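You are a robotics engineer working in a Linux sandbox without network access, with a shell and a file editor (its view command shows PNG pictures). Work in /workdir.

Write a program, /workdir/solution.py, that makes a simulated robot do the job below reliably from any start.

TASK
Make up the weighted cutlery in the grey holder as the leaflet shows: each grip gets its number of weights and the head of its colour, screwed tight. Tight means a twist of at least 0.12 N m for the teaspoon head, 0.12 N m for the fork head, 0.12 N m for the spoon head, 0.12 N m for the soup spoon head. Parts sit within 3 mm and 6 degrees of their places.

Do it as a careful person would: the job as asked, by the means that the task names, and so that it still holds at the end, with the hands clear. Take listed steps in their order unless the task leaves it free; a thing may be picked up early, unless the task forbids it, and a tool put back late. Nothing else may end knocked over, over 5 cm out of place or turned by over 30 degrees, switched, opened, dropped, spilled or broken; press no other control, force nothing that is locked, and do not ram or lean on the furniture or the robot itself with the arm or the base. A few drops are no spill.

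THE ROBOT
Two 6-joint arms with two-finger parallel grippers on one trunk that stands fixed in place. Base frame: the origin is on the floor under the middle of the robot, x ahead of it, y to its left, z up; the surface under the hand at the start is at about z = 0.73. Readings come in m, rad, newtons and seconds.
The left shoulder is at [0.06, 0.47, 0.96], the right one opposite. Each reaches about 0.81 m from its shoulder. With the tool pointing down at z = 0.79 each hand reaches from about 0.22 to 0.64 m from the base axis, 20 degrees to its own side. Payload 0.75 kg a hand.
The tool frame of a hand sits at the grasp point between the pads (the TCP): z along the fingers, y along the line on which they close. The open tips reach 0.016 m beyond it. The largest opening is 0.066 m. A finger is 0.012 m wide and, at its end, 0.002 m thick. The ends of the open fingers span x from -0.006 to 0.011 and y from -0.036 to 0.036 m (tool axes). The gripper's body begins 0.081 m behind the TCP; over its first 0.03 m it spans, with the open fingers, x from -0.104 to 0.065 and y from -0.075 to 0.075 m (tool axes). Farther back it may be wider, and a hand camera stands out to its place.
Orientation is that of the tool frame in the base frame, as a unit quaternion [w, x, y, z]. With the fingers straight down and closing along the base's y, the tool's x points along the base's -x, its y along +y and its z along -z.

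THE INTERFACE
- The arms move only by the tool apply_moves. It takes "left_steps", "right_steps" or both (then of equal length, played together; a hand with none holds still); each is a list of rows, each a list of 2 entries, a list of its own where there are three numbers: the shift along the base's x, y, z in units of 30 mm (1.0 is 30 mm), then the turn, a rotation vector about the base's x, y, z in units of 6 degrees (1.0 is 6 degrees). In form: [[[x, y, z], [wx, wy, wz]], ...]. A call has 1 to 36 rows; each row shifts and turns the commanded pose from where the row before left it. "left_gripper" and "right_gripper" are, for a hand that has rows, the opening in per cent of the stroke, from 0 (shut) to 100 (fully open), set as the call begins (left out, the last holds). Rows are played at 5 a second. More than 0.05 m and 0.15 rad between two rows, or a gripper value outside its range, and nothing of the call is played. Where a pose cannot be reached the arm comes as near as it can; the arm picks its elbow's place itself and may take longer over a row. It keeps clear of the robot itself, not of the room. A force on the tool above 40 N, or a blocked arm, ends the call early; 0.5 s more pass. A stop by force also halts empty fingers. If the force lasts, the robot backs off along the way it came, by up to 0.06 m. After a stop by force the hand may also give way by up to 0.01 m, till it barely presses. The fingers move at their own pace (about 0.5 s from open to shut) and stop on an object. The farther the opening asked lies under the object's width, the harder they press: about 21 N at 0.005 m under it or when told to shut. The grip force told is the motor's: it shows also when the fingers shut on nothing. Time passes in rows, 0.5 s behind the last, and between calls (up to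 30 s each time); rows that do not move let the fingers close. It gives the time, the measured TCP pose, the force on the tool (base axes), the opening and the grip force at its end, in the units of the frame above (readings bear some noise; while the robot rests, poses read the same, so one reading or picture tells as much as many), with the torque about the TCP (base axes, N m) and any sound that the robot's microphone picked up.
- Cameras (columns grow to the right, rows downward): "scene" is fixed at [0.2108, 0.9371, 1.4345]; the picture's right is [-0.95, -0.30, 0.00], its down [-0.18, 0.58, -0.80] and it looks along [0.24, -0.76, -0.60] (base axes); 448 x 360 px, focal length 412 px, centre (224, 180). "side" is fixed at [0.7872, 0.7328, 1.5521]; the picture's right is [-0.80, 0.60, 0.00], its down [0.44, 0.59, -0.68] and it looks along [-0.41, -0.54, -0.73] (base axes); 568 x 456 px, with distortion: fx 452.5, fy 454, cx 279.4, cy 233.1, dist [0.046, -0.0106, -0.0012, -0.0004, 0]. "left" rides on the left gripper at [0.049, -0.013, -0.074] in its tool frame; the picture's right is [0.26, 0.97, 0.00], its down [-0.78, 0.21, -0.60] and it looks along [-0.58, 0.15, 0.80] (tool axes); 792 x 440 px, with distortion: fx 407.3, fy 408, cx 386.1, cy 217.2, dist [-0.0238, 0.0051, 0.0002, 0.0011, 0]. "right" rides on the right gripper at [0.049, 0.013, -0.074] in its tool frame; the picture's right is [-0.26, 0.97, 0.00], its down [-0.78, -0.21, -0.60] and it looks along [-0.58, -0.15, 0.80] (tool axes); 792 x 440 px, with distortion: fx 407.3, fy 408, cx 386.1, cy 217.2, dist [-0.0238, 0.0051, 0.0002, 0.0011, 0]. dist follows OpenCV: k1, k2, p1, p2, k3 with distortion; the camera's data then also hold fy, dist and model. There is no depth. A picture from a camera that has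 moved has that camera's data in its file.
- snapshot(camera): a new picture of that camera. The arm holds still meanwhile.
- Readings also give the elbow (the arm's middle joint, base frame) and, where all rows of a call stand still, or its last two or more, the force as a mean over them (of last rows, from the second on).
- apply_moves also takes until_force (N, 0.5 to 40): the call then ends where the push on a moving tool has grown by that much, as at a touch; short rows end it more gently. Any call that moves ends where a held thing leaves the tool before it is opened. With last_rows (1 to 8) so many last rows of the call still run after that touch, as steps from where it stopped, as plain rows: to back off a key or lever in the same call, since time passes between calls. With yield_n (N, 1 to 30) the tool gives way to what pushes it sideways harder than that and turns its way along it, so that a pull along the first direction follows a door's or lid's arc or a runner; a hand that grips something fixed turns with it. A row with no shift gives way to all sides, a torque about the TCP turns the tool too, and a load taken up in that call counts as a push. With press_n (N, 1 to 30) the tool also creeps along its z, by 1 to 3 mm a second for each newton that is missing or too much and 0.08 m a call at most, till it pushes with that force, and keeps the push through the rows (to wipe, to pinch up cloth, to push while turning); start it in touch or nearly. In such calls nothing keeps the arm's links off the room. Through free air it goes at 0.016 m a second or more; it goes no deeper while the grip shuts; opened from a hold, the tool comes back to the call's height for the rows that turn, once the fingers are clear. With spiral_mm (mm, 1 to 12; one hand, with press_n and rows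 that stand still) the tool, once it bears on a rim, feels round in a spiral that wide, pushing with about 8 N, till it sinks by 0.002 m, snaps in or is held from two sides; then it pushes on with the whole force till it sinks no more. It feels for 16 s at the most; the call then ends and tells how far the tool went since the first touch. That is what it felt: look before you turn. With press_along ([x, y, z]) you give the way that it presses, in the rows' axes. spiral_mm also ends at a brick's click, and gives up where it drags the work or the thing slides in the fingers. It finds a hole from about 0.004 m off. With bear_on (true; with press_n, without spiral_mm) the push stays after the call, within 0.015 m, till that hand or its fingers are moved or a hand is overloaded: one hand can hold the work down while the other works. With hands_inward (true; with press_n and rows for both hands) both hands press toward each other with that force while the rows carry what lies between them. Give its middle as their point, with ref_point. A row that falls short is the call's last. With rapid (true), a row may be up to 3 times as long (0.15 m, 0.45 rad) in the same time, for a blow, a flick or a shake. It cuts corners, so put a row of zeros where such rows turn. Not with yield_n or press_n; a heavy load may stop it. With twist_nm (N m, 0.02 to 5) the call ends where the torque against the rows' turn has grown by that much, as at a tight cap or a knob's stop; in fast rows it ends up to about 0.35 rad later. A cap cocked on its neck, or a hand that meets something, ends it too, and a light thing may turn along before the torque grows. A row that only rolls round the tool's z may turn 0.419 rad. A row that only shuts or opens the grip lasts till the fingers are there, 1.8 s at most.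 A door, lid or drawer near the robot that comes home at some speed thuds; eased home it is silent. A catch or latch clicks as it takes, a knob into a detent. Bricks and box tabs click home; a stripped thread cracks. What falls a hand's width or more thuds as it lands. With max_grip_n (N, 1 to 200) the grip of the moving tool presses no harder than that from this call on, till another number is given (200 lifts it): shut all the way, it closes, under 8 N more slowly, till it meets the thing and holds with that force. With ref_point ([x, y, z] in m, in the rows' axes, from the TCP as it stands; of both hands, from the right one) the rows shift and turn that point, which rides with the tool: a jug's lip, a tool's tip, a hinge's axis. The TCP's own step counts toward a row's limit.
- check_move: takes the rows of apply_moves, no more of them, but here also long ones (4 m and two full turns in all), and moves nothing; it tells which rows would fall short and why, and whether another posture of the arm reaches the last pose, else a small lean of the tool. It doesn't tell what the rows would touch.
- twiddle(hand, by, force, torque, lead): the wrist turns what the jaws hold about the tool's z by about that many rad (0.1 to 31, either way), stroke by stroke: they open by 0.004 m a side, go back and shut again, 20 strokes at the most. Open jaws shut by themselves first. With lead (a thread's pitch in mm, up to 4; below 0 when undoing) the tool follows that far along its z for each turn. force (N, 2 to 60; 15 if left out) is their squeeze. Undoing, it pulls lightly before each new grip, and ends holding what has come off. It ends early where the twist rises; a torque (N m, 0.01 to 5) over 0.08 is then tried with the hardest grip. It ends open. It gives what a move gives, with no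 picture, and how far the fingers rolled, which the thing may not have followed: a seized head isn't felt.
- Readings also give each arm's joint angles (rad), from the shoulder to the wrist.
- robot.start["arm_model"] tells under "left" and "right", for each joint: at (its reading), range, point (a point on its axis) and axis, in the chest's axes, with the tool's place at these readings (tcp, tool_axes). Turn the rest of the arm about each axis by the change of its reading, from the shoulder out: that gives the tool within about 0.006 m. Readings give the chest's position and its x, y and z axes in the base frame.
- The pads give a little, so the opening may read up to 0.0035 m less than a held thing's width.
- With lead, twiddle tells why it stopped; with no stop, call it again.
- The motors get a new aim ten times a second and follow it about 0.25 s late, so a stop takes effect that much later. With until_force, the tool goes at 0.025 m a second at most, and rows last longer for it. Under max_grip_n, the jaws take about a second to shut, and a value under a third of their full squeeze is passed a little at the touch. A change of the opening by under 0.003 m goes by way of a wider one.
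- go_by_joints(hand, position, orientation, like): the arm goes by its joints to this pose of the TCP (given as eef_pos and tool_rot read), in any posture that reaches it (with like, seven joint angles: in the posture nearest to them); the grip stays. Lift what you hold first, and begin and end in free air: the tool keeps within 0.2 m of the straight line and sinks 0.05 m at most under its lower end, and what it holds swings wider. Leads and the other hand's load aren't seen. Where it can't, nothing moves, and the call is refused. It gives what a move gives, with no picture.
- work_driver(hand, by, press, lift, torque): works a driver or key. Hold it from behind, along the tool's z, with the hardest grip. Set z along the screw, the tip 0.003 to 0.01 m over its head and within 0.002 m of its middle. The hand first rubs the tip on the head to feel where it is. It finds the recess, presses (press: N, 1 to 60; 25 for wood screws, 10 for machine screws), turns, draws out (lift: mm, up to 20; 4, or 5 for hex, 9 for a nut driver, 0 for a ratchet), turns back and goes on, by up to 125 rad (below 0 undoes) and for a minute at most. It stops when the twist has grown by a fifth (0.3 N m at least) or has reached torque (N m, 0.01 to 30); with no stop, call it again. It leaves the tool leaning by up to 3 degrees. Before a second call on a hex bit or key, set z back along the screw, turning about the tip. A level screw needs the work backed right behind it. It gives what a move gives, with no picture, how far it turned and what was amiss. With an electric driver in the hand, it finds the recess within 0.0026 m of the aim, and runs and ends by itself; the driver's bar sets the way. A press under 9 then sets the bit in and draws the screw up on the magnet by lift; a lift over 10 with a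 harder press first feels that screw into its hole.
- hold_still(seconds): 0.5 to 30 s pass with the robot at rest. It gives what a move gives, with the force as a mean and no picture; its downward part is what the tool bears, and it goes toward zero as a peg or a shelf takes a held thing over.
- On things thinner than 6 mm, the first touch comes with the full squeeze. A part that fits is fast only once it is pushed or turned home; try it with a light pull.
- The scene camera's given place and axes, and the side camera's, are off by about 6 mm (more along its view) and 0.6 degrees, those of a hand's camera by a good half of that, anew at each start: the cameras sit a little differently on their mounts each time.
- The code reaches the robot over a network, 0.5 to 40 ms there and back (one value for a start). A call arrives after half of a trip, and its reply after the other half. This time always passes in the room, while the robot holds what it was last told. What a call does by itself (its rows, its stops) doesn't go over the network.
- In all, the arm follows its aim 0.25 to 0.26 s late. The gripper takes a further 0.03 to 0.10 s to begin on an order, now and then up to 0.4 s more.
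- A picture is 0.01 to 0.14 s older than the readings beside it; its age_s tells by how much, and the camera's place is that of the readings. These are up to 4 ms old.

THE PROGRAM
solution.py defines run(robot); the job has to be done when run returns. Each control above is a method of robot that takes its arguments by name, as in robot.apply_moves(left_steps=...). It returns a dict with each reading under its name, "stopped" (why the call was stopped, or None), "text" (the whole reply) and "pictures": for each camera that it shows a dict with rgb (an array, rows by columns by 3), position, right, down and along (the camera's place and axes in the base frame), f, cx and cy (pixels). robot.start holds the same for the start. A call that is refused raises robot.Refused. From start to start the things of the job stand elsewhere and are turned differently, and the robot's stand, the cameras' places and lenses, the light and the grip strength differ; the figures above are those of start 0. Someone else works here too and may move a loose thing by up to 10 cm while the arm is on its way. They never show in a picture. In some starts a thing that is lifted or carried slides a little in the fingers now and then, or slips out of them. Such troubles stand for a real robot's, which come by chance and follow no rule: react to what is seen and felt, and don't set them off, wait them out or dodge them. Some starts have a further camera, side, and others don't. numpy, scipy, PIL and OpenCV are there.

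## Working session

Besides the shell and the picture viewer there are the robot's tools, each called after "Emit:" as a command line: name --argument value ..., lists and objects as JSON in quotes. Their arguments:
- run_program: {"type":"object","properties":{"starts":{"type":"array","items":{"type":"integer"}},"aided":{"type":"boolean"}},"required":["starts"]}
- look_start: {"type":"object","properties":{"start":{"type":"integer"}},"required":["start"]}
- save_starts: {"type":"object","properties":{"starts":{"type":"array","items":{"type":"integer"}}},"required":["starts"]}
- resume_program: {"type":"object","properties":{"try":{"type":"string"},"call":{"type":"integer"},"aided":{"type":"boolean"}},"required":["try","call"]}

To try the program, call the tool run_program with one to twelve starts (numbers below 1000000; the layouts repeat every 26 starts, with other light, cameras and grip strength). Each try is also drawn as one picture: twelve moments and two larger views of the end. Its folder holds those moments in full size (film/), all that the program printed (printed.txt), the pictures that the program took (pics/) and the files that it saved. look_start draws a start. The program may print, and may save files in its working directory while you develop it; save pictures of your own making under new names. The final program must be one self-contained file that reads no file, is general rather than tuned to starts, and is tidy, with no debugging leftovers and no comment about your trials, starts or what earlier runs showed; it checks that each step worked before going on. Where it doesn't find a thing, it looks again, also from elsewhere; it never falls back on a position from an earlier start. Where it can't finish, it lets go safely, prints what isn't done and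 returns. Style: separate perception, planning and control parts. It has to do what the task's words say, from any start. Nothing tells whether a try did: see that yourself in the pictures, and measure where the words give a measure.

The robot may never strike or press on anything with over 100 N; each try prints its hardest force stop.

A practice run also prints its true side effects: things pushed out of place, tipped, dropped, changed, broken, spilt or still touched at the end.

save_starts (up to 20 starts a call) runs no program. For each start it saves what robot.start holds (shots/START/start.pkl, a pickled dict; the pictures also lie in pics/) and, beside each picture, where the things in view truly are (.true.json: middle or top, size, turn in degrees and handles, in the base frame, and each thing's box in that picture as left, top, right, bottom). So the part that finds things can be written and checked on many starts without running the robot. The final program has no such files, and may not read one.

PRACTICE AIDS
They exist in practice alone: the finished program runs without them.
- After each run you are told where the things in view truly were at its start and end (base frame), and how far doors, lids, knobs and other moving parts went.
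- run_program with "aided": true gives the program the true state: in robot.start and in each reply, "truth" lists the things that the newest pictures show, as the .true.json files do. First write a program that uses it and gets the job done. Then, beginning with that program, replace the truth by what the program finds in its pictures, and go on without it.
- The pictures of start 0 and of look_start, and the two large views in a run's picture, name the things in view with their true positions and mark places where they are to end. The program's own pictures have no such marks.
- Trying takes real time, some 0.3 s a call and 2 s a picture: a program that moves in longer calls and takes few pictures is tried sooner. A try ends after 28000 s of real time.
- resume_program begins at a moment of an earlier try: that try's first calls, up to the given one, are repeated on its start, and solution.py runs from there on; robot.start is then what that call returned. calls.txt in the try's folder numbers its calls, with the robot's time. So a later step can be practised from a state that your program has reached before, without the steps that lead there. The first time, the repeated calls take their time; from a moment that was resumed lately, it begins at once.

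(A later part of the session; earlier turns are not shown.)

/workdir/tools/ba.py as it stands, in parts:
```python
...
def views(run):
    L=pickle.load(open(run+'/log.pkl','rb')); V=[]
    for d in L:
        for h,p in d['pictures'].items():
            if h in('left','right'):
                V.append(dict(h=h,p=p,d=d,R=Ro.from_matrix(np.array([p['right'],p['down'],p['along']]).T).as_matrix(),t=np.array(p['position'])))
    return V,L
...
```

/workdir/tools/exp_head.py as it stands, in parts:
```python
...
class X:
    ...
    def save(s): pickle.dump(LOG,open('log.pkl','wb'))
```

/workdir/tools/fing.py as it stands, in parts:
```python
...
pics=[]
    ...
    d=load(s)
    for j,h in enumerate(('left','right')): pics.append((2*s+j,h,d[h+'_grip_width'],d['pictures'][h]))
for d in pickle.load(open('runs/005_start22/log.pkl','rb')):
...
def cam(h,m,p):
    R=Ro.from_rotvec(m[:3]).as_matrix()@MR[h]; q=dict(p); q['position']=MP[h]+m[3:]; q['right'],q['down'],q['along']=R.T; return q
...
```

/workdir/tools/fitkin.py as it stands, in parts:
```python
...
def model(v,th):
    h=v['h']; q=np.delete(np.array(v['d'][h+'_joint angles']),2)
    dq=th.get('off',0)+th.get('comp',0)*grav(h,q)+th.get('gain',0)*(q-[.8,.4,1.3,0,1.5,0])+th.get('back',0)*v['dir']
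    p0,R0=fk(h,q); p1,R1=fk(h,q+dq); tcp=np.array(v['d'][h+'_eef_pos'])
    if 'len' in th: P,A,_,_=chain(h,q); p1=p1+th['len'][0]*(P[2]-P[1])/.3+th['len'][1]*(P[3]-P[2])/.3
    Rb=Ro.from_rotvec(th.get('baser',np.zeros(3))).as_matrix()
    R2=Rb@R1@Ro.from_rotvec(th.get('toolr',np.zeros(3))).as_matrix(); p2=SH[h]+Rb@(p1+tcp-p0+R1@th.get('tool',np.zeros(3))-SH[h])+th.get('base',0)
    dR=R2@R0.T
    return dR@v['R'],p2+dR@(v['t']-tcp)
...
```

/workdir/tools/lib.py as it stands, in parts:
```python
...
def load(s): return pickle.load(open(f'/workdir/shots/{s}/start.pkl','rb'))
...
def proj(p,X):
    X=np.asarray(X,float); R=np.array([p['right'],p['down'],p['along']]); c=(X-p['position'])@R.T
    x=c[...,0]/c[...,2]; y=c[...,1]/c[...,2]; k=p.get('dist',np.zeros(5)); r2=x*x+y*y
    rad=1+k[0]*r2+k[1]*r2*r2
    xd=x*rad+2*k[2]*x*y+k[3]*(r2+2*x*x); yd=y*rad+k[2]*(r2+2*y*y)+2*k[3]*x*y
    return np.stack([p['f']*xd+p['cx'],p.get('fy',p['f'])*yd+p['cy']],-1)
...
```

```bash
cd /workdir; cat > tools/fing2.py <<'E'
import sys; sys.path.insert(0,'/workdir/tools')
from fing import *
from scipy.ndimage import map_coordinates as mc
# g: x1a,x1b,x2a,ztip1,ztip2,x3a,y3a,x3b,y3b
g0=np.array([-3.5,-9,6.5,16,16,6.7,1.5,18,18])/1000
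def lines(g,w):
    out=[]
    for s in(-1,1):
        f=lambda x,dy,z:np.array([x,s*(w/2+dy),z])
        for a,b,t,sg in((f(g[0],0,.016),f(g[1],0,-.04),np.linspace(.06,.9,16),1),(f(g[2],0,g[4]),f(g[0],0,g[3]),np.linspace(.25,.8,6),1),(f(g[7],g[8],-.02),f(g[5],g[6],.016),np.linspace(.2,.94,12),1)):
            out+=[(a+(b-a)*u,(b-a)*s) for u in t]
    return np.array([o[0] for o in out]),np.array([o[1] for o in out])
def geo(g,m,h,w,p):
    X,T=lines(g,w); q=cam(h,m,p); u=proj(q,X); t=proj(q,X+T*1e-3)-u; t/=np.linalg.norm(t,axis=1)[:,None]
    return u,np.c_[-t[:,1],t[:,0]]
G=[np.log(cv2.GaussianBlur(p['rgb'].max(2).astype(np.float32),(0,0),.6)+25) for _,_,_,p in pics]
def samp(I,u): return mc(I,[u[...,1],u[...,0]],order=1,mode='nearest')
M=np.zeros((52,6)); g=g0.copy()
u,n=geo(g,M[0],*pics[0][1:]); print(u[0],n[0],u[40],n[40])
grid=np.stack(np.meshgrid(*[np.arange(-10,10.1,1.)/1000]*3),-1).reshape(-1,3)
for k in range(52):
    _,h,w,p=pics[k]; X,T=lines(g,w); u,n=geo(g,np.zeros(6),h,w,p); U=proj(cam(h,np.zeros(6),p),X[None]-grid[:,None])
    sc=np.clip(samp(G[k],U+4*n)-samp(G[k],U-4*n),-.3,.5).mean(1); M[k,3:]=grid[sc.argmax()]
for L in(14,8,4,3,3):
    obs=[]
    for k,(i,h,w,p) in enumerate(pics):
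        u,n=geo(g,M[i],h,w,p); s=np.arange(-L-2,L+2.1,.5); P=samp(np.exp(G[k]),u[:,None]+s[None,:,None]*n[:,None]); dP=P[:,2:]-P[:,:-2]; s=s[1:-1]
        j=np.clip(dP.argmax(1),3,len(s)-4); idx=j[:,None]+np.arange(-3,4); wv=np.maximum(np.take_along_axis(dP,idx,1),1e-6); o=(wv*s[idx]).sum(1)/wv.sum(1)
        ok=(dP.max(1)>12)&(u[:,0]>5)&(u[:,0]<786)&(u[:,1]<434); obs.append((u+o[:,None]*n,n,ok))
    def res(g,m,k): 
        U,n,ok=obs[k]; return ((proj(cam(pics[k][1],m,pics[k][3]),lines(g,pics[k][2])[0])-U)*n).sum(1)[ok]
    for it in range(4):
        N=9+52*6; H=np.zeros((N,N)); b=np.zeros(N); E=[]
        for k,(i,*_) in enumerate(pics):
            x=np.r_[g,M[i]]; r=res(g,M[i],k); J=np.stack([(res((x+d)[:9],(x+d)[9:],k)-r)/1e-6 for d in np.eye(15)*1e-6],1); W=1/(1+(r/(L/6))**2)/.5**2; ix=np.r_[0:9,9+6*i:15+6*i]
            H[np.ix_(ix,ix)]+=J.T@(J*W[:,None]); b[ix]+=J.T@(W*r); E.append(np.median(abs(r)))
        pw=np.r_[np.full(9,1/.005**2),np.tile([1/.006**2]*3+[1/.003**2]*3,52)]; d=-np.linalg.solve(H+np.diag(pw),b+pw*np.r_[g-g0,M.ravel()]); g=g+d[:9]; M+=d[9:].reshape(-1,6)
    print(L,g*1000,np.median(E),np.max(E))
S=np.array([57.3]*3+[1000]*3)
for j in(0,1): print('mean',M[j::2].mean(0)*S,'sd',M[j::2].std(0)*S,'max',abs(M[j::2]).max(0)*S,'s22',M[44+j]*S)
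print(np.array(E[52:]))
pickle.dump(M,open('tmp/mounts.pkl','wb'))
m=M[44]; q=cam('left',m,pics[0][3]); im=pics[54][3]['rgb']; print(pics[54][2]); Image.fromarray(cv2.resize((255*(np.concatenate([pics[54][3]['rgb'],pics[55][3]['rgb']])/255)**.6).astype(np.uint8),None,fx=1.5,fy=1.5)).save('tmp/a.png')
E
time python3 tools/fing2.py
```

```text
[248.92 152.67] [0.89 0.45] [519.15 264.43] [-0.96  0.28]
14 [ -2.09 -11.21   7.39  21.68  21.99  10.5    3.22  18.56  15.19] 0.22667756507431785 1.2658231243203026
8 [ -1.81 -11.1    7.24  18.11  18.     8.91   2.77  17.8   13.02] 0.18522838348403137 1.6584618716337596
4 [ -1.55 -10.82  16.7   16.15  15.96   8.43   1.82  17.43  11.75] 0.14183055307094455 1.6109069793442452
3 [ -1.47 -10.85  11.09  16.12  15.89   8.57   1.47  17.6   11.2 ] 0.12897997631536257 1.3372358427415532
3 [ -1.49 -10.91  13.65  16.25  16.06   8.68   1.24  17.71  10.95] 0.12611558708069665 1.6151451034748159
mean [ 1.57  0.03  0.33  0.28  2.54 -0.35] sd [0.29 0.29 0.59 2.85 1.5  3.11] max [2.15 0.73 1.14 5.95 4.86 7.39] s22 [ 1.81  0.09  0.46 -2.21  3.25  2.4 ]
mean [-1.74 -0.04 -0.25 -0.4  -2.61  0.22] sd [0.38 0.37 0.56 2.36 1.55 3.18] max [2.25 1.13 0.93 5.58 5.88 6.51] s22 [-1.36  0.41  0.03 -3.39 -4.37  6.51]
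[0.28 0.51 0.79 1.16 1.62 0.5  0.4  0.41 0.89 1.13]
0.0398
real	0m34.326s
user	0m33.847s
sys	0m0.569s
```

```bash
cd /workdir; python3 - <<'E'
s=open('tools/fing2.py').read()
s=s.replace("g0=np.array([-3.5,-9,6.5,16,16,6.7,1.5,18,18])/1000","g0=np.array([-3.5,-9,0,16,16,6.7,1.5,18,18,0,0,0])/1000")
s=s.replace("s*(w/2+dy)","s*(w/2*(1+g[11]*10)+dy)").replace("f(g[0],0,.016),f(g[1],0,-.04)","f(g[0],g[2],.016),f(g[1],g[9],-.04)").replace("f(g[2],0,g[4]),f(g[0],0,g[3])","f(.0065,g[10],g[4]),f(g[0],g[2],g[3])")
s=s.replace("N=9+52*6","N=12+52*6").replace("[:9],(x+d)[9:]","[:12],(x+d)[12:]").replace("np.eye(15)","np.eye(18)").replace("np.r_[0:9,9+6*i:15+6*i]","np.r_[0:12,12+6*i:18+6*i]").replace("np.full(9,","np.full(12,").replace("d[:9]; M+=d[9:]","d[:12]; M+=d[12:]").replace("for L in(14,8,4,3,3)","for L in(14,10,8,6,4,3,3)")
open('tools/fing2.py','w').write(s)
E
time python3 tools/fing2.py
```

```text
[248.92 152.67] [0.89 0.45] [519.15 264.43] [-0.96  0.28]
14 [ -2.17 -19.64   0.03  18.45  18.44   9.24   2.25  16.22  19.04   4.46  -0.15   1.37] 0.1890423444194826 0.5937101926590567
10 [  1.02 -19.01  -0.19  12.99  13.59   9.25   0.95  16.66  16.12   5.31   0.1   -2.94] 0.11752712193360892 0.5132057671457655
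8 [ -0.24 -20.36  -0.13  14.82  15.21   8.91   1.72  16.31  16.98   5.42   0.04  -1.  ] 0.09719646251130255 0.5129001837904511
6 [ -0.14 -20.22  -0.13  14.66  15.01   8.95   1.63  16.31  16.96   5.41   0.02  -1.17] 0.07770405855266713 0.4768191167218767
4 [ -0.19 -20.25  -0.13  14.64  15.01   8.88   1.68  16.26  16.91   5.4    0.04  -1.14] 0.06450252866299838 0.5031768636015591
3 [ -0.25 -20.26  -0.11  14.69  15.06   8.84   1.74  16.24  16.89   5.38   0.05  -1.1 ] 0.05820520035311823 0.5121335836398684
3 [ -0.3  -20.35  -0.12  14.73  15.1    8.82   1.74  16.2   16.93   5.4    0.05  -1.03] 0.062418182154143506 0.5124720228964961
mean [-0.11  0.04 -0.16  0.42 -0.73  0.03] sd [0.2  0.17 0.32 3.21 1.76 3.18] max [0.44 0.36 1.08 6.5  4.75 7.29] s22 [-0.1   0.15 -0.23 -2.27 -0.36  2.85]
mean [-0.02 -0.03  0.24 -0.3   0.64  0.72] sd [0.21 0.2  0.32 2.77 1.93 3.07] max [0.54 0.44 1.3  6.67 3.52 6.93] s22 [-0.24  0.04  0.19 -2.62 -2.58  6.93]
[0.08 0.33 0.23 0.23 0.51 0.06 0.4  0.34 0.35 0.36]
0.0398
real	0m34.130s
user	0m33.950s
sys	0m0.372s
```

View /workdir/tmp/a.png

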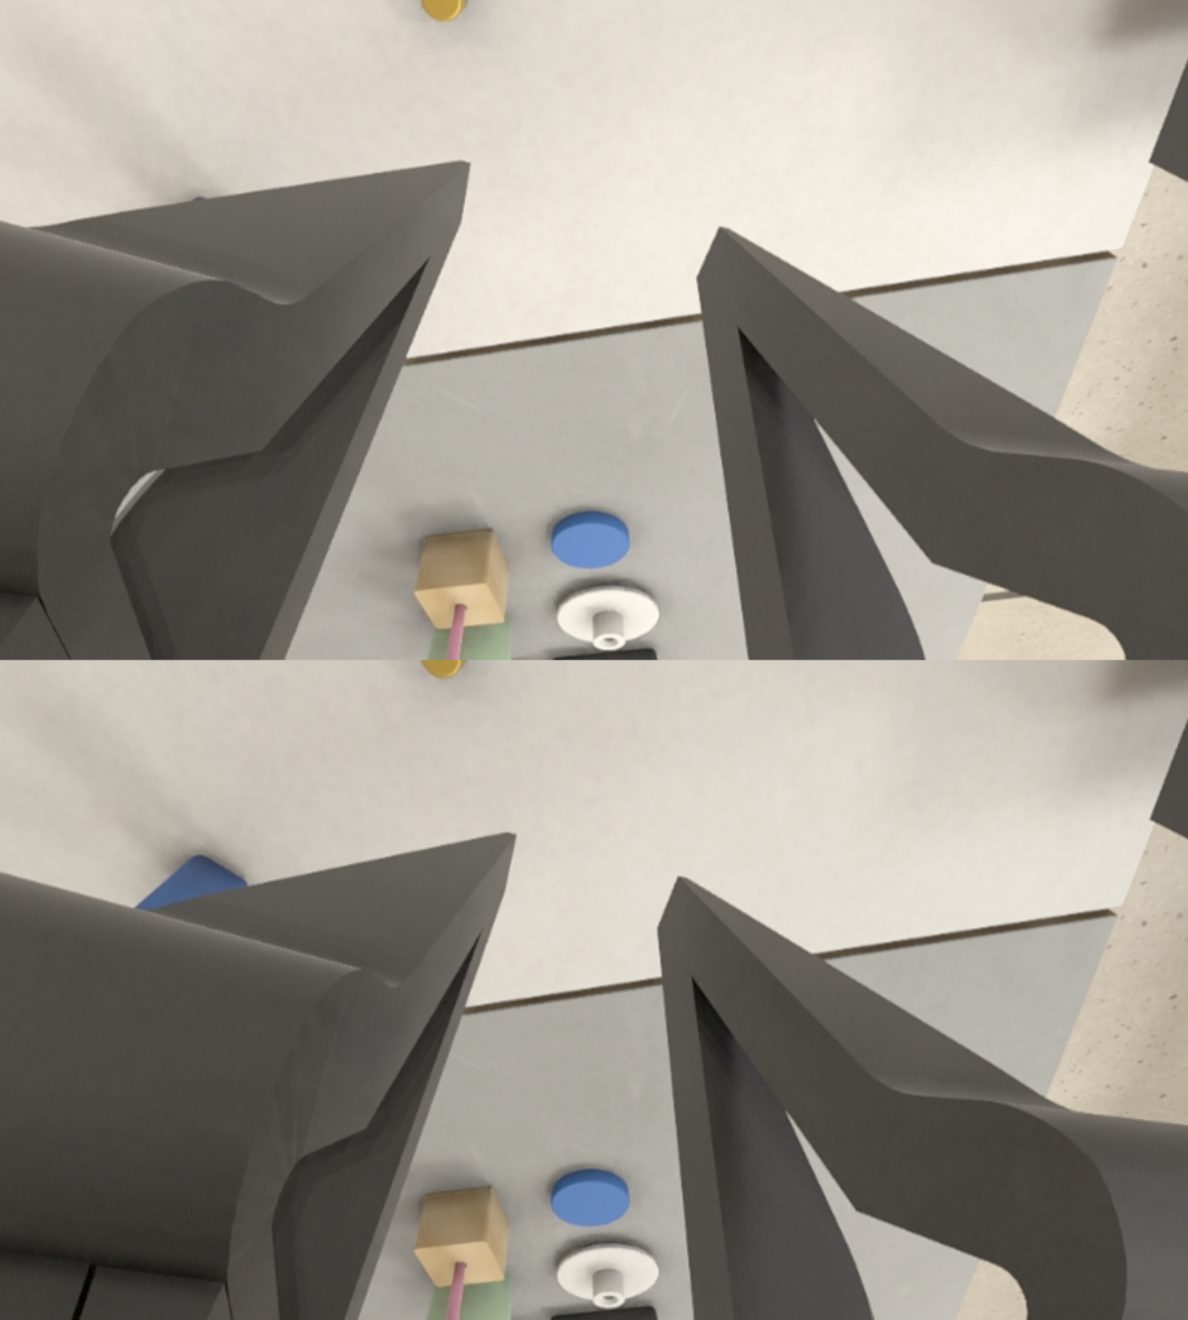

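```bash
cd /workdir
cat > tools/col.py <<'E'
import sys; sys.path.insert(0,'/workdir/tools')
from lib import *
H=np.zeros((100,360)); HV=np.zeros((100,360)); out=[]; Vs=[]
for s in range(26):
    d=load(s)
    for h in('left','right'):
        im=d['pictures'][h]['rgb'].astype(np.float32); v=im.max(2); sat=1-im.min(2)/(v+1)
        m=(sat<.3)&(v>.6*np.percentile(v[sat<.3],90)); wh=np.median(im[m],0)
        n=im/wh; hsv=cv2.cvtColor(n,cv2.COLOR_RGB2HSV); out.append(wh)
        k=hsv[...,2]>.12
        H+=np.histogram2d(hsv[...,1][k],hsv[...,0][k],[100,360],[[0,1],[0,360]])[0]
        k=hsv[...,1]>.45
        HV+=np.histogram2d(hsv[...,2][k],hsv[...,0][k],[100,360],[[0,1.6],[0,360]])[0]
        Vs.append(np.histogram(hsv[...,2][hsv[...,1]<.25],20,[0,1])[0])
print(np.array(out).min(0),np.array(out).max(0)); print(np.sum(Vs,0)//1000)
f=lambda H:cv2.applyColorMap(cv2.resize((np.clip(np.log1p(H)/9,0,1)*255).astype(np.uint8),None,fx=4,fy=3,interpolation=0),cv2.COLORMAP_INFERNO)[...,::-1]
a=np.concatenate([f(H),f(HV)]).copy(); a[::30,::4]=(0,255,0); a[::4,::40]=(0,255,0)
Image.fromarray(a).save('tmp/a.png')
E
python3 tools/col.py
```

```text
[134. 127. 115.] [230. 222. 207.]
[  18  122  522 1917 1996  915  262  141  106   85   85  101  127  192
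  299  386  412  640 1058 2295]
```

View /workdir/tmp/a.png

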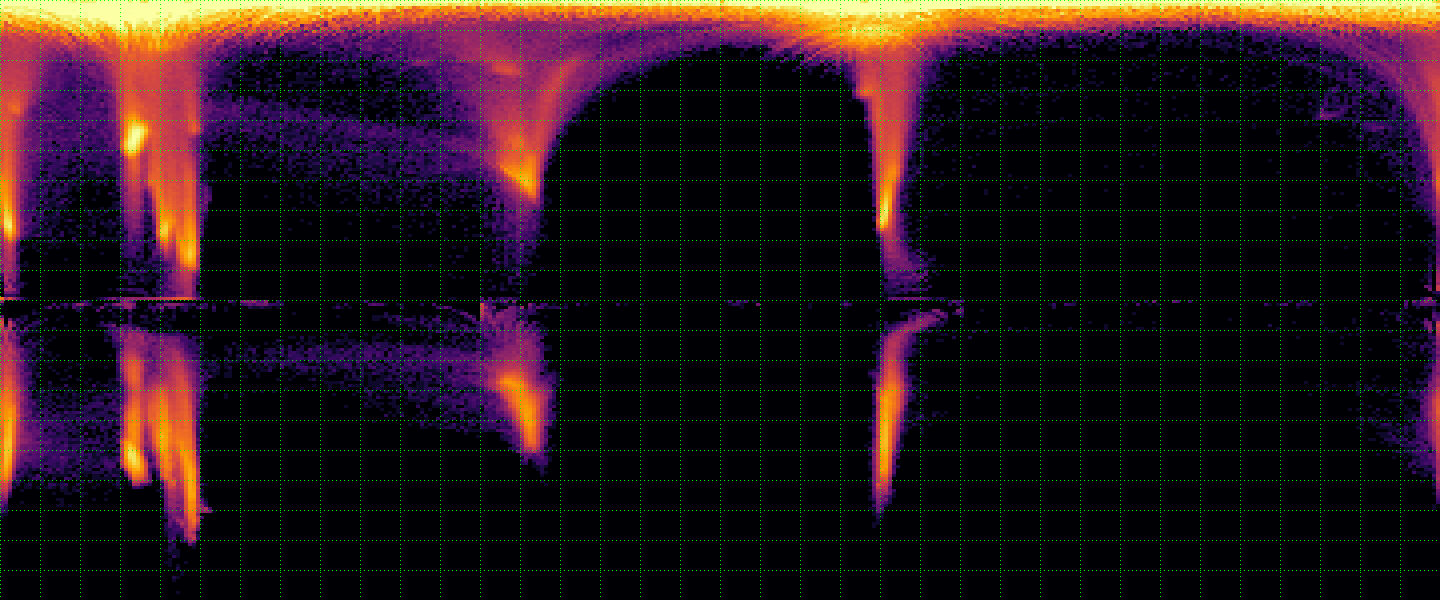

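```bash
cd /workdir; mkdir -p src; cat > src/a_common.py <<'E'
"""Makes up the weighted cutlery: grips into the holder, weights into the grips, heads screwed on.

Parts of this file: geometry, kinematics, perception, planning, control, and the job itself.
Lengths are in m, angles in rad, and a pose is a 4 x 4 matrix. A part's own frame has its origin
in the middle of its foot and z along its length.
"""
import itertools

import cv2
import numpy as np
import scipy.sparse as sparse
from scipy.sparse.linalg import spsolve
from scipy.spatial import ConvexHull
from scipy.spatial.transform import Rotation

MM = 0.001
DEG = np.pi / 180
HANDS = ("left", "right")
EX, EY, EZ = np.eye(3)
TABLE_Z = 0.73
TABLE_AREA = np.array([[0.20, -0.58], [0.86, 0.68]])

# What the leaflet asks for, in the order of its steps and of the holder's sockets.
RECIPE = {"yellow": 1, "green": 2, "blue": 3, "red": 4}

# Sizes of the parts.
GRIP_SIDE, GRIP_LENGTH = 28 * MM, 108 * MM
WEIGHT_RADIUS, WEIGHT_LENGTH = 8 * MM, 20 * MM
STUB_RADIUS, STUB_LENGTH = 7.5 * MM, 13 * MM
COLLAR_RADIUS, COLLAR_TOP = 14 * MM, 35 * MM
HEAD_LENGTH = {"yellow": 103 * MM, "green": 123 * MM, "blue": 128 * MM, "red": 122 * MM}
BOWL_RADIUS = {"yellow": 13 * MM, "green": 13 * MM, "blue": 19 * MM, "red": 23 * MM}
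SOCKET_PITCH, SOCKET_SIDE, SOCKET_RIM, PLATE_TOP = 66 * MM, 42 * MM, 38 * MM, 8 * MM
RACK_SIZE = np.array([44, 224, 22]) * MM


# ======================================================================================
# Geometry
# ======================================================================================

def rotation(vector):
    """Rotation matrices from rotation vectors of any leading shape."""
    vector = np.asarray(vector, float)
    return Rotation.from_rotvec(vector.reshape(-1, 3)).as_matrix().reshape(vector.shape + (3,))


def rotation_vector(matrix):
    return Rotation.from_matrix(matrix.reshape(-1, 3, 3)).as_rotvec().reshape(matrix.shape[:-1])


def about(axis, angle):
    return rotation(np.multiply.outer(angle, axis))


def transposed(matrix):
    return np.swapaxes(matrix, -1, -2)


def times(matrix, vector):
    return np.einsum("...ij,...j->...i", matrix, vector)


def unit(vector):
    return vector / np.maximum(np.linalg.norm(vector, axis=-1, keepdims=True), 1e-12)


def wrapped(angle, period=2 * np.pi):
    return (angle + period / 2) % period - period / 2


def pose(turn=np.eye(3), place=(0.0, 0.0, 0.0)):
    place = np.asarray(place, float)
    out = np.zeros(np.broadcast_shapes(turn.shape[:-2], place.shape[:-1]) + (4, 4))
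    out[..., :3, :3], out[..., :3, 3], out[..., 3, 3] = turn, place, 1.0
    return out


def inverse(frame):
    turn = transposed(frame[..., :3, :3])
    return pose(turn, -times(turn, frame[..., :3, 3]))


def carried(frame, points):
    """Points of a frame, expressed in the frame's parent."""
    return points @ transposed(frame[..., :3, :3]) + (
        frame[..., :3, 3] if np.ndim(points) == 1 else frame[..., None, :3, 3])


def shifted(frame, offset):
    return pose(frame[..., :3, :3], frame[..., :3, 3] + offset)


def nudged(frame, twist):
    """The frame turned about its own origin by twist[:3] and shifted by twist[3:]."""
    return pose(rotation(twist[..., :3]) @ frame[..., :3, :3], frame[..., :3, 3] + twist[..., 3:])


def difference(frame, base):
    """The twist that nudges base onto frame."""
    turn = rotation_vector(frame[..., :3, :3] @ transposed(base[..., :3, :3]))
    return np.concatenate([turn, frame[..., :3, 3] - base[..., :3, 3]], -1)


def turned_about(frame, point, turn):
    return pose(turn @ frame[..., :3, :3], point + times(turn, frame[..., :3, 3] - point))


def aligning(source, target):
    """The smallest rotation that takes one unit vector onto another."""
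    cross = np.cross(source, target)
    return rotation(unit(cross) * np.arctan2(np.linalg.norm(cross), source @ target))


def heading(vector):
    return np.arctan2(vector[..., 1], vector[..., 0])


def cross_matrix(vector):
    return np.cross(np.eye(3), vector[..., None, :])


def grid(*axes):
    return np.stack(np.meshgrid(*axes, indexing="ij"), -1).reshape(-1, len(axes))


def box(low, high):
    return grid(*zip(low, high)).astype(float)


def lathe(profile, sides=24):
    """Corners of a body of revolution about z with the given (radius, z) profile."""
    angles = np.arange(sides) * 2 * np.pi / sides
    return np.concatenate([np.c_[r * np.cos(angles), r * np.sin(angles), np.full(sides, z)]
                           for r, z in profile])


def rounded_box(low, high, radius):
    ball = lathe([(np.cos(a), np.sin(a)) for a in np.linspace(-np.pi / 2, np.pi / 2, 7)], 12)
    corners = box(np.add(low, radius), np.subtract(high, radius))
    points = (corners[:, None] + radius * ball).reshape(-1, 3)
    return points[ConvexHull(points).vertices]


def faces(corners):
    """The planes (n, c) of a convex body, n . x + c <= 0 inside, padded to twelve."""
    planes = np.unique(np.round(ConvexHull(corners).equations, 6), axis=0)
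    return np.resize(planes, (12, 4))


E
cat > src/b_kinematics.py <<'E'
# ======================================================================================
# Kinematics
# ======================================================================================

FINGER_END = 15.5 * MM
PAD_X = 4 * MM


def finger_bodies(width):
    """Corners of the convex pieces of both fingers in the tool frame, at an opening."""
    blade = np.array([[x, y, FINGER_END] for x in (-0.5 * MM, 9 * MM) for y in (0, 2 * MM)]
                     + [[x, y, -81 * MM] for x in (-35 * MM, 29 * MM) for y in (0, 43 * MM)])
    knuckle = box(np.array([10, 0, -81]) * MM, np.array([36, 45, -42]) * MM)
    return [(piece + EY * width / 2) * [1, side, 1] for piece in (blade, knuckle) for side in (-1, 1)]


def tool_turn(azimuth, lean):
    """Fingers down, then leaned to point towards the azimuth; they close along a level line."""
    return about(EZ, azimuth) @ about(EY, np.pi - np.asarray(lean, float))


class Arm:
    """One arm: its nominal chain, and what the pictures have shown about how it departs from it.

    errors holds six joint offsets, the sag of the three pitch joints under their load, a shift of
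    the shoulder, and the turn and shift of the camera on its mount.
    """

    SPREAD = np.r_[np.array([1.5, 0.8, 1.0, 4.0, 1.0, 4.0, 0.05, 0.3, 0.6]) * DEG,
                   np.array([6, 6, 6]) * MM, np.full(3, 0.3 * DEG), np.full(3, 3.5 * MM)]
    MOUNT = slice(12, 18)

    def __init__(self, hand, start):
        model = start["arm_model"][hand]
        points, limits = np.array(model["point"]), np.delete(model["range"], 2, 0)
        self.hand = hand
        self.sign = np.sign(model["axis"][0][2])
        self.shoulder = points[1] + start["chest position"]
        self.low, self.high = limits.T
        upper = about(EY, -model["at"][1]) @ about(EZ, -self.sign * model["at"][0]) @ (points[3] - points[1])
        self.upper = upper * [1, 0, 1]
        self.forearm = np.linalg.norm(points[5] - points[3])
        self.wrist = np.linalg.norm(model["tcp"] - points[5])
        picture = start["pictures"][hand]
        tool = pose(np.transpose(model["tool_axes"]), start[hand + "_eef_pos"])
        self.mount = inverse(tool) @ pose(camera_axes(picture), picture["position"])
        self.errors = np.zeros(18)
        self.prior = np.zeros(18)
        self.information = np.diag(self.SPREAD ** -2.0)

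    def chain(self, joints):
        """A point on each joint's axis, the axes, and the tool's pose."""
        q, s = np.moveaxis(joints, -1, 0), self.sign
        waist = about(EZ, s * q[0])
        upper = waist @ about(EY, q[1])
        fore = upper @ about(EY, q[2])
        rolled = fore @ about(EZ, s * q[3])
        tool = rolled @ about(EY, q[4]) @ about(EZ, s * q[5])
        elbow = self.shoulder + upper @ self.upper
        wrist = elbow + fore[..., 2] * self.forearm
        shoulder = np.broadcast_to(self.shoulder, elbow.shape)
        points = np.stack([shoulder, shoulder, elbow, wrist, wrist, wrist], -2)
        axes = np.stack([s * waist[..., 2], waist[..., 1], waist[..., 1], s * fore[..., 2],
                         rolled[..., 1], s * tool[..., 2]], -2)
        return points, axes, pose(tool, wrist + tool[..., 2] * self.wrist)

    def forward(self, joints):
        return self.chain(joints)[2]

    def loads(self, joints):
        """Rough gravity torque on the shoulder, elbow and wrist pitch."""
        points, axes, tool = self.chain(joints)
        shoulder, elbow, wrist = points[..., 1, :], points[..., 2, :], points[..., 3, :]
        centres = [(shoulder + elbow) / 2, (elbow + wrist) / 2, (wrist + tool[..., :3, 3]) / 2]
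        return np.stack([sum(np.sum(axes[..., j, :] * np.cross(c - points[..., j, :], -7.5 * EZ), -1)
                             for c in centres[k:]) for k, j in enumerate((1, 2, 4))], -1)

    def joint_errors(self, joints):
        out = np.zeros_like(joints) + self.errors[:6]
        out[..., [1, 2, 4]] += self.errors[6:9] * self.loads(joints)
        return out

    def true_pose(self, joints, read=None):
        """Where the tool truly is at these joint readings; read is the finer reading of its pose."""
        bent = shifted(self.forward(joints + self.joint_errors(joints)), self.errors[9:12])
        return bent if read is None else nudged(bent, difference(read, self.forward(joints)))

    def camera_mount(self):
        return nudged(self.mount, self.errors[self.MOUNT])

    def camera(self, joints, read):
        """The camera's true poses, and how their twists change with the errors."""
        tool = self.true_pose(joints, read)
        camera = tool @ self.camera_mount()
        points, axes, _ = self.chain(joints + self.joint_errors(joints))
        slope = np.zeros((len(joints), 6, 18))
        slope[:, :3, :6] = transposed(axes)
        slope[:, 3:, :6] = transposed(np.cross(axes, camera[:, None, :3, 3] - points))
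        slope[:, :, 6:9] = slope[:, :, [1, 2, 4]] * self.loads(joints)[:, None]
        slope[:, 3:, 9:12] = np.eye(3)
        slope[:, :3, 12:15] = slope[:, 3:, 15:18] = tool[:, :3, :3]
        return camera, slope

    def backward(self, tool):
        """Nominal joint angles for tool poses, elbow up and wrist bent down; NaN out of reach."""
        wrist = tool[..., :3, 3] - tool[..., :3, 2] * self.wrist - self.shoulder
        upper, crank = np.linalg.norm(self.upper), np.arctan2(self.upper[0], self.upper[2])
        cosine = (np.sum(wrist ** 2, -1) - upper ** 2 - self.forearm ** 2) / (2 * upper * self.forearm)
        bend = np.arccos(np.clip(cosine, -1, 1))
        waist = heading(wrist)
        pitch = (np.arctan2(np.hypot(wrist[..., 0], wrist[..., 1]), wrist[..., 2]) - crank
                 - np.arctan2(self.forearm * np.sin(bend), upper + self.forearm * np.cos(bend)))
        rest = transposed(about(EZ, waist) @ about(EY, pitch + bend + crank)) @ tool[..., :3, :3]
        joints = np.stack([self.sign * waist, pitch, bend + crank, self.sign * heading(rest[..., 2]),
                           np.arccos(np.clip(rest[..., 2, 2], -1, 1)),
                           self.sign * np.arctan2(rest[..., 2, 1], -rest[..., 2, 0])], -1)
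        return np.where(np.abs(cosine)[..., None] <= 1, joints, np.nan)

    def joints_for(self, tool):
        """Joint readings at which the tool truly has these poses; NaN out of reach."""
        joints = self.backward(shifted(tool, -self.errors[9:12]))
        return joints - self.joint_errors(np.nan_to_num(joints))

    def slack(self, joints):
        """How far postures keep from the joints' ends, a stretched arm and a straight wrist."""
        ends = np.minimum(joints - self.low, self.high - joints).min(-1)
        least = np.minimum(ends, np.minimum(joints[..., 2] - 0.35, joints[..., 4] - 0.15))
        return np.nan_to_num(np.minimum(least, 1.9 - np.abs(joints[..., 3])), nan=-1.0)


def camera_axes(picture):
    axes = np.transpose([picture["right"], picture["down"], picture["along"]])
    return Rotation.from_matrix(axes).as_matrix()


def joints_read(reading, hand):
    return np.delete(reading[hand + "_joint angles"], 2)


def pose_read(reading, hand):
    turn = Rotation.from_quat(np.roll(reading[hand + "_tool_rot"], -1)).as_matrix()
    return pose(turn, reading[hand + "_eef_pos"])


E
cat > src/c_vision.py <<'E'
# ======================================================================================
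# Perception: pictures, outlines and their fit
# ======================================================================================

LIGHT, DARK, RED, GOLD, GREEN, BLUE, WOOD = range(7)
TINT = {"yellow": GOLD, "green": GREEN, "blue": BLUE, "red": RED, "brass": GOLD, "wood": WOOD}
LABEL_X, LABEL_HALF = -31 * MM, np.array([8, 29, 0]) * MM


def socket_place(colour):
    """The middle of a socket's floor in the holder's frame."""
    return np.array([0.0, (1.5 - list(RECIPE).index(colour)) * SOCKET_PITCH, PLATE_TOP])


def label_place(colour):
    return socket_place(colour) + EX * LABEL_X


class Shape:
    """A thing's look: convex pieces, each with a tint, and coarse solids that hide what is behind."""

    def __init__(self, pieces):
        self.pieces = pieces
        slabs = np.array([EX, EY, EZ, unit(EX + EY), unit(EX - EY), EZ])
        normals = np.r_[slabs, -slabs]
        self.solids = np.array([np.c_[normals, -(corners @ normals.T).max(0)] for corners, _ in pieces])
        self.tints = np.array([tint for _, tint in pieces])
        corners = np.concatenate([corners for corners, _ in pieces])
        self.middle = (corners.min(0) + corners.max(0)) / 2
        self.radius = np.linalg.norm(corners - self.middle, axis=1).max()


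def make_shape(kind, colour):
    if kind == "grip":
        half = GRIP_SIDE / 2
        return Shape([(rounded_box([-half, -half, 0], [half, half, GRIP_LENGTH], 3 * MM), TINT[colour])])
    if kind == "weight":
        r, h, c = WEIGHT_RADIUS, WEIGHT_LENGTH, 1 * MM
        return Shape([(lathe([(r - c, 0), (r, c), (r, h - c), (r - c, h)]), GOLD)])
    if kind == "head":
        r, c = COLLAR_RADIUS, 4 * MM
        collar = lathe([(r, STUB_LENGTH), (r, COLLAR_TOP - c), (r - c, COLLAR_TOP)])
        stub = lathe([(STUB_RADIUS - MM, 0), (STUB_RADIUS, MM), (STUB_RADIUS, STUB_LENGTH)])
        return Shape([(collar, TINT[colour]), (stub, TINT[colour])])
    if kind == "rack":
        return Shape([(box(RACK_SIZE * [-0.5, -0.5, 0], RACK_SIZE * [0.5, 0.5, 1]), WOOD)])
    pieces = [(box([-12 * MM, side * 132 * MM, 0], [12 * MM, side * 154 * MM, 3 * MM]), DARK)
              for side in (-1, 1)]
    for name in RECIPE:
        place, half = socket_place(name), SOCKET_SIDE / 2
        pieces += [(place + box([-44 * MM, -SOCKET_PITCH / 2, -PLATE_TOP], [26 * MM, SOCKET_PITCH / 2, 0]), DARK),
                   (place + box([-half, -half, 0], [half, half, SOCKET_RIM - PLATE_TOP]), DARK),
                   (label_place(name) + box(-LABEL_HALF, LABEL_HALF), TINT[name])]
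    return Shape(pieces)


def planes_in(frame, solids):
    """Solids given in a frame, expressed in the frame's parent."""
    normals = solids[..., :3] @ frame[:3, :3].T
    return np.concatenate([normals, solids[..., 3:] - normals @ frame[:3, 3:]], -1)


def ray_depths(rays, solids):
    """For rays (x, y, 1) from the camera: the depth at which each enters each solid, or infinity."""
    slope = np.einsum("nk,spk->nsp", rays, solids[..., :3])
    depth = -solids[..., 3] / np.where(np.abs(slope) < 1e-12, 1e-12, slope)
    enter, leave = np.where(slope < 0, depth, 0.0).max(2), np.where(slope >= 0, depth, np.inf).min(2)
    return np.where(enter <= leave, enter, np.inf)


class View:
    """One picture of a hand camera, split into tints, with the arm's readings at that moment."""

    def __init__(self, arm, reading, picture):
        self.arm = arm
        self.joints = joints_read(reading, arm.hand)
        self.read = pose(camera_axes(picture) @ arm.mount[:3, :3].T, reading[arm.hand + "_eef_pos"])
        self.width = reading[arm.hand + "_grip_width"]
        self.focal = np.array([picture["f"], picture.get("fy", picture["f"])])
        self.centre = np.array([picture["cx"], picture["cy"]])
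        self.distortion = np.array(picture.get("dist", np.zeros(5)), float)
        self.rgb = np.ascontiguousarray(picture["rgb"])
        self.size = np.array(self.rgb.shape[1::-1])
        self.white, self.tints, self.hue = self.split(self.rgb)
        self.fingers = np.array([faces(corners) for corners in finger_bodies(self.width)])
        self.jitter = np.zeros(6)
        self.camera = arm.true_pose(self.joints, self.read) @ arm.camera_mount()

    @staticmethod
    def split(rgb):
        """The colour of the table, and each pixel's tint and hue after balancing by it."""
        image = cv2.GaussianBlur(rgb, (0, 0), 0.6).astype(np.float32)
        sample = image[::4, ::4].reshape(-1, 3)
        plain = sample[sample.min(1) >= 0.7 * sample.max(1)]
        white = np.median(plain[plain.max(1) >= 0.6 * np.percentile(plain.max(1), 95)], 0) + 1
        hue, saturation, value = cv2.split(cv2.cvtColor(image / white, cv2.COLOR_RGB2HSV))
        tints = np.where(value < 0.47, DARK, LIGHT).astype(np.uint8)
        lit = saturation * value > 0.05
        for tint, low, high, least in ((RED, 0, 16, 0.42), (RED, 340, 360, 0.42), (WOOD, 22, 39, 0.25),
                                       (GOLD, 36, 62, 0.54), (GREEN, 100, 165, 0.34), (BLUE, 200, 245, 0.42)):
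            tints[lit & (hue >= low) & (hue <= high) & (saturation > least)] = tint
        return white, tints, np.minimum(hue, 255).astype(np.uint8)

    def project(self, points):
        """Pixels of points given in the camera's frame."""
        flat = np.clip(points[..., :2] / np.maximum(points[..., 2:], 1e-3), -2, 2)
        k1, k2, p1, p2, _ = self.distortion
        square = np.sum(flat ** 2, -1, keepdims=True)
        skew = 2 * flat * (flat @ [p2, p1])[..., None] + square * [p2, p1]
        return (flat * (1 + k1 * square + k2 * square ** 2) + skew) * self.focal + self.centre

    def rays(self, pixels):
        rays = np.concatenate([(pixels - self.centre) / self.focal, np.ones_like(pixels[..., :1])], -1)
        for _ in range(3):
            rays[..., :2] += (pixels - self.project(rays)) / self.focal
        return rays

    def on_level(self, pixels, z):
        """Where the rays through these pixels meet a level plane."""
        rays, eye = self.rays(np.asarray(pixels, float)) @ self.camera[:3, :3].T, self.camera[:3, 3]
        return eye + rays * (z - eye[2]) / np.minimum(rays[..., 2:], -0.02)

    def contains(self, pixels, border=3):
        return np.all((pixels >= border) & (pixels <= self.size - 1 - border), -1)

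    def sample(self, image, pixels, how=cv2.INTER_LINEAR):
        return cv2.remap(image, pixels.astype(np.float32), None, how, borderMode=cv2.BORDER_REPLICATE)

    def finger_solids(self):
        return planes_in(inverse(self.arm.camera_mount()), self.fingers)

    def sharpened(self, pixels, normals, offsets):
        """Edge offsets along the normals, refined to the middle of the step in colour."""
        steps = np.arange(-2.5, 2.6, 0.5)
        for _ in range(2):
            line = pixels[:, None] + (offsets[:, None] + steps)[..., None] * normals[:, None]
            profile = self.sample(self.rgb, line).astype(float)
            rise = np.einsum("nsc,nc->ns", np.diff(profile, axis=1), profile[:, -1] - profile[:, 0])
            rise = np.maximum(rise, 0) ** 1.5 + 1e-9
            offsets = offsets + rise @ (steps[1:] - 0.25) / rise.sum(1)
        return offsets

    def edges(self, pixels, normals, tints, reach):
        """Along each normal, the nearest place where the tint ends, and whether there is one."""
        steps = np.arange(-reach - 2, reach + 3)
        line = pixels[:, None] + steps[:, None] * normals[:, None]
        seen = self.sample(self.tints, line, cv2.INTER_NEAREST)
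        inside = seen == tints[:, None]
        outside = ~inside & self.contains(line, 0)
        ends = inside[:, :-3] & inside[:, 1:-2] & outside[:, 2:-1] & outside[:, 3:]
        places = steps[1:-2] + 0.5
        nearest = np.where(ends, np.abs(places), np.inf).argmin(1)
        return self.sharpened(pixels, normals, places[nearest]), ends.any(1)


def outline(view, shape, placed):
    """Points on the outlines of a shape placed in the camera's frame: place, pixel, normal, piece."""
    found = []
    for index, (corners, _) in enumerate(shape.pieces):
        points = carried(placed, corners)
        if points[:, 2].min() < 0.01:
            continue
        flat = points[:, :2] / points[:, 2:] * view.focal
        order = cv2.convexHull(flat.astype(np.float32), returnPoints=False).ravel()
        run = np.r_[0, np.cumsum(np.linalg.norm(np.roll(flat[order], -1, 0) - flat[order], axis=1))]
        if run[-1] < 12:
            continue
        at = np.arange(1.0, run[-1], np.clip(run[-1] / 70, 3.0, 9.0))
        side = np.searchsorted(run, at, "right") - 1
        start, end = points[order[side]], points[np.roll(order, -1)[side]]
        share = ((at - run[side]) / (run[side + 1] - run[side]))[:, None]
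        share = share * start[:, 2:] / (share * start[:, 2:] + (1 - share) * end[:, 2:])
        places = start + share * (end - start)
        pixels = view.project(places)
        along = unit(view.project(places + 1e-4 * unit(end - start)) - pixels)
        found.append(np.c_[places, pixels, along[:, 1], -along[:, 0], np.full(len(at), index)])
    found = np.concatenate(found) if found else np.zeros((0, 8))
    found = found[view.contains(found[:, 3:5])]
    return found[:, :3], found[:, 3:5], found[:, 5:7], found[:, 7].astype(int)


def pixel_slopes(view, places, normals, origin):
    """How pixels move along their normals when the points are nudged about an origin."""
    pull = np.c_[normals * view.focal, -np.sum(normals * view.focal * places[:, :2], 1) / places[:, 2]]
    pull /= places[:, 2:]
    return np.c_[np.cross(places - origin, pull), pull]


def edge_rows(view, shape, placed, others, reach):
    """Slopes and offsets of the outline's edges that were found, and how many were to be seen.

    others holds the solids of all else in the camera's frame, and their tints.
    """
    places, pixels, normals, piece = outline(view, shape, placed)
    if len(places) == 0:
        return np.zeros((0, 6)), np.zeros(0), 0
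    solids = np.concatenate([planes_in(placed, shape.solids), others[0]])
    tints, own = np.r_[shape.tints, others[1]], shape.tints[piece]
    foreign = np.arange(len(solids)) != piece[:, None]
    beyond = ray_depths(view.rays(pixels + 3 * normals), solids)
    within = ray_depths(view.rays(pixels - 2 * normals), solids)
    hidden = np.minimum(beyond, within) < places[:, 2:] * 0.975
    merged = np.isfinite(beyond) & ((tints == own[:, None]) | (own[:, None] == DARK))
    clear = ~np.any((hidden | merged) & foreign, 1)
    if not clear.any():
        return np.zeros((0, 6)), np.zeros(0), 0
    places, pixels, normals = places[clear], pixels[clear], normals[clear]
    offsets, found = view.edges(pixels, normals, own[clear], reach)
    return pixel_slopes(view, places, normals, placed[:3, 3])[found], offsets[found], len(places)


class Fit:
    """A shape's pose fitted to its outline in one or more views.

    sights is a list of (view, camera pose, others). spread tells how far each part of the twist may
    go from the guess, and search how far off the outline is looked for at first.
    """

    EDGE_NOISE, SWELL = 0.5, 0.3

    def __init__(self, shape, guess, spread, sights, search):
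        self.pose = guess
        for share in (1.0, 1.0, 0.5, 0.2, 0.0):
            rows = []
            for view, camera, others in sights:
                placed = inverse(camera) @ self.pose
                depth = max(carried(placed, shape.middle)[2], 0.05)
                reach = int(np.clip(share * search * view.focal[0] / depth, 3, 45))
                slopes, offsets, count = edge_rows(view, shape, placed, others, reach)
                rows.append((slopes @ np.kron(np.eye(2), camera[:3, :3].T), offsets, count, reach))
            step = self.step(rows, difference(self.pose, guess), spread)
            self.pose = nudged(self.pose, step)
        self.rows = [(slopes, offsets - slopes @ step) for slopes, offsets, _, _ in rows]
        self.expected = np.array([row[2] for row in rows])
        self.matched = np.array([np.sum(np.abs(offsets) < 1.3) for _, offsets in self.rows])

    @property
    def quality(self):
        return self.matched.sum() / max(self.expected.sum(), 1)

    def step(self, rows, drift, spread):
        slopes, offsets = (np.concatenate([row[k] for row in rows]) for k in (0, 1))
        scale = np.concatenate([np.full(len(row[1]), row[3] / 3.0) for row in rows])
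        step = np.zeros(6)
        for narrowing in (1.5, 1.0, 0.7):
            noise = self.EDGE_NOISE * scale
            weights = 1 / (1 + ((offsets - slopes @ step) / (narrowing * scale)) ** 2) ** 2 / noise ** 2
            normal = slopes.T @ (slopes * weights[:, None]) + np.diag(spread ** -2.0)
            step = np.linalg.solve(normal, slopes.T @ (weights * offsets) - drift / spread ** 2)
        return step

    def evidence(self, index):
        """One view's edges boiled down to (A, b): a twist x from the pose costs |A x - b|^2."""
        slopes, offsets = self.rows[index]
        weights = 1 / (1 + (offsets / 0.8) ** 2) / self.EDGE_NOISE
        table = np.c_[np.ones(len(offsets)), slopes, offsets] * weights[:, None]
        upper = np.linalg.qr(np.r_[table, np.diag([1 / self.SWELL] + [1e-6] * 7)], "r")
        return upper[1:7, 1:7], upper[1:7, 7]


def finger_edges(width):
    """Points on the fingers' straight outline edges, and the edges' directions, in the tool frame."""
    lines = [([-0.3, -0.1, 16.0], [-20.35, 5.4, -40.0], np.linspace(0.06, 0.9, 16)),
             ([6.5, 0.05, 15.1], [-0.3, -0.1, 14.7], np.linspace(0.25, 0.8, 6)),
             ([16.2, 16.9, -20.0], [8.8, 1.74, 16.0], np.linspace(0.2, 0.94, 12))]
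    points = np.concatenate([a + np.outer(t, np.subtract(b, a)) for a, b, t in lines]) * MM + EY * 0.495 * width
    along = np.concatenate([np.tile(np.subtract(b, a), (len(t), 1)) for a, b, t in lines])
    return np.r_[points, points * [1, -1, 1]], unit(np.r_[along, along * [-1, 1, -1]])


def fit_mount(arm, views):
    """Finds the camera's place on the hand from the outline of the open fingers."""
    points, along = finger_edges(views[0].width)
    view = views[0]
    bright = np.mean([v.rgb.max(2) / v.white.max() for v in views], 0).astype(np.float32)
    dark = np.log(cv2.GaussianBlur(bright, (0, 0), 0.6) + 0.12)

    def seen_from(mount):
        places = carried(inverse(mount), points)
        pixels = view.project(places)
        ahead = unit(view.project(places + 1e-4 * along @ mount[:3, :3]) - pixels)
        return places, pixels, np.c_[-ahead[:, 1], ahead[:, 0]]

    places, _, normals = seen_from(arm.mount)
    shifts = grid(*[np.arange(-11, 11.1, 1.0) * MM] * 3)
    pixels = view.project(places - (shifts @ arm.mount[:3, :3])[:, None])
    contrast = view.sample(dark, pixels + 4 * normals) - view.sample(dark, pixels - 4 * normals)
    twist = np.r_[np.zeros(3), shifts[np.clip(contrast, -0.3, 0.6).mean(1).argmax()]]
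    prior = np.diag(arm.SPREAD[arm.MOUNT] ** -2.0)
    for reach in (8, 6, 4, 3, 3):
        mount = nudged(arm.mount, twist)
        places, pixels, normals = seen_from(mount)
        steps = np.arange(-reach - 2, reach + 2.1, 0.5)
        rise = np.diff(view.sample(bright, pixels[:, None] + steps[:, None] * normals[:, None]), axis=1)
        peak = steps[cv2.blur(rise, (3, 1)).argmax(1)]
        near = np.maximum(rise, 0) * (np.abs(steps[1:] - 0.5 - peak[:, None]) < 1.6) + 1e-9
        offsets = near @ (steps[1:] - 0.25) / near.sum(1)
        slopes = -pixel_slopes(view, places, normals, 0.0) @ np.kron(np.eye(2), mount[:3, :3].T)
        weights = view.contains(pixels, 6) * (near.sum(1) > 0.1) / (1 + (offsets / (reach / 4)) ** 2)
        information = slopes.T @ (slopes * weights[:, None]) + prior
        twist = twist + np.linalg.solve(information, slopes.T @ (weights * offsets) - prior @ twist)
    arm.errors[arm.MOUNT] = arm.prior[arm.MOUNT] = twist
    floor = np.diag(np.r_[np.full(3, 0.1 * DEG), np.full(3, 0.2 * MM)] ** 2)
    arm.information[arm.MOUNT, arm.MOUNT] = np.linalg.inv(np.linalg.inv(information) + floor)
    return weights.mean() > 0.5


E
```

```text
(no output)
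```

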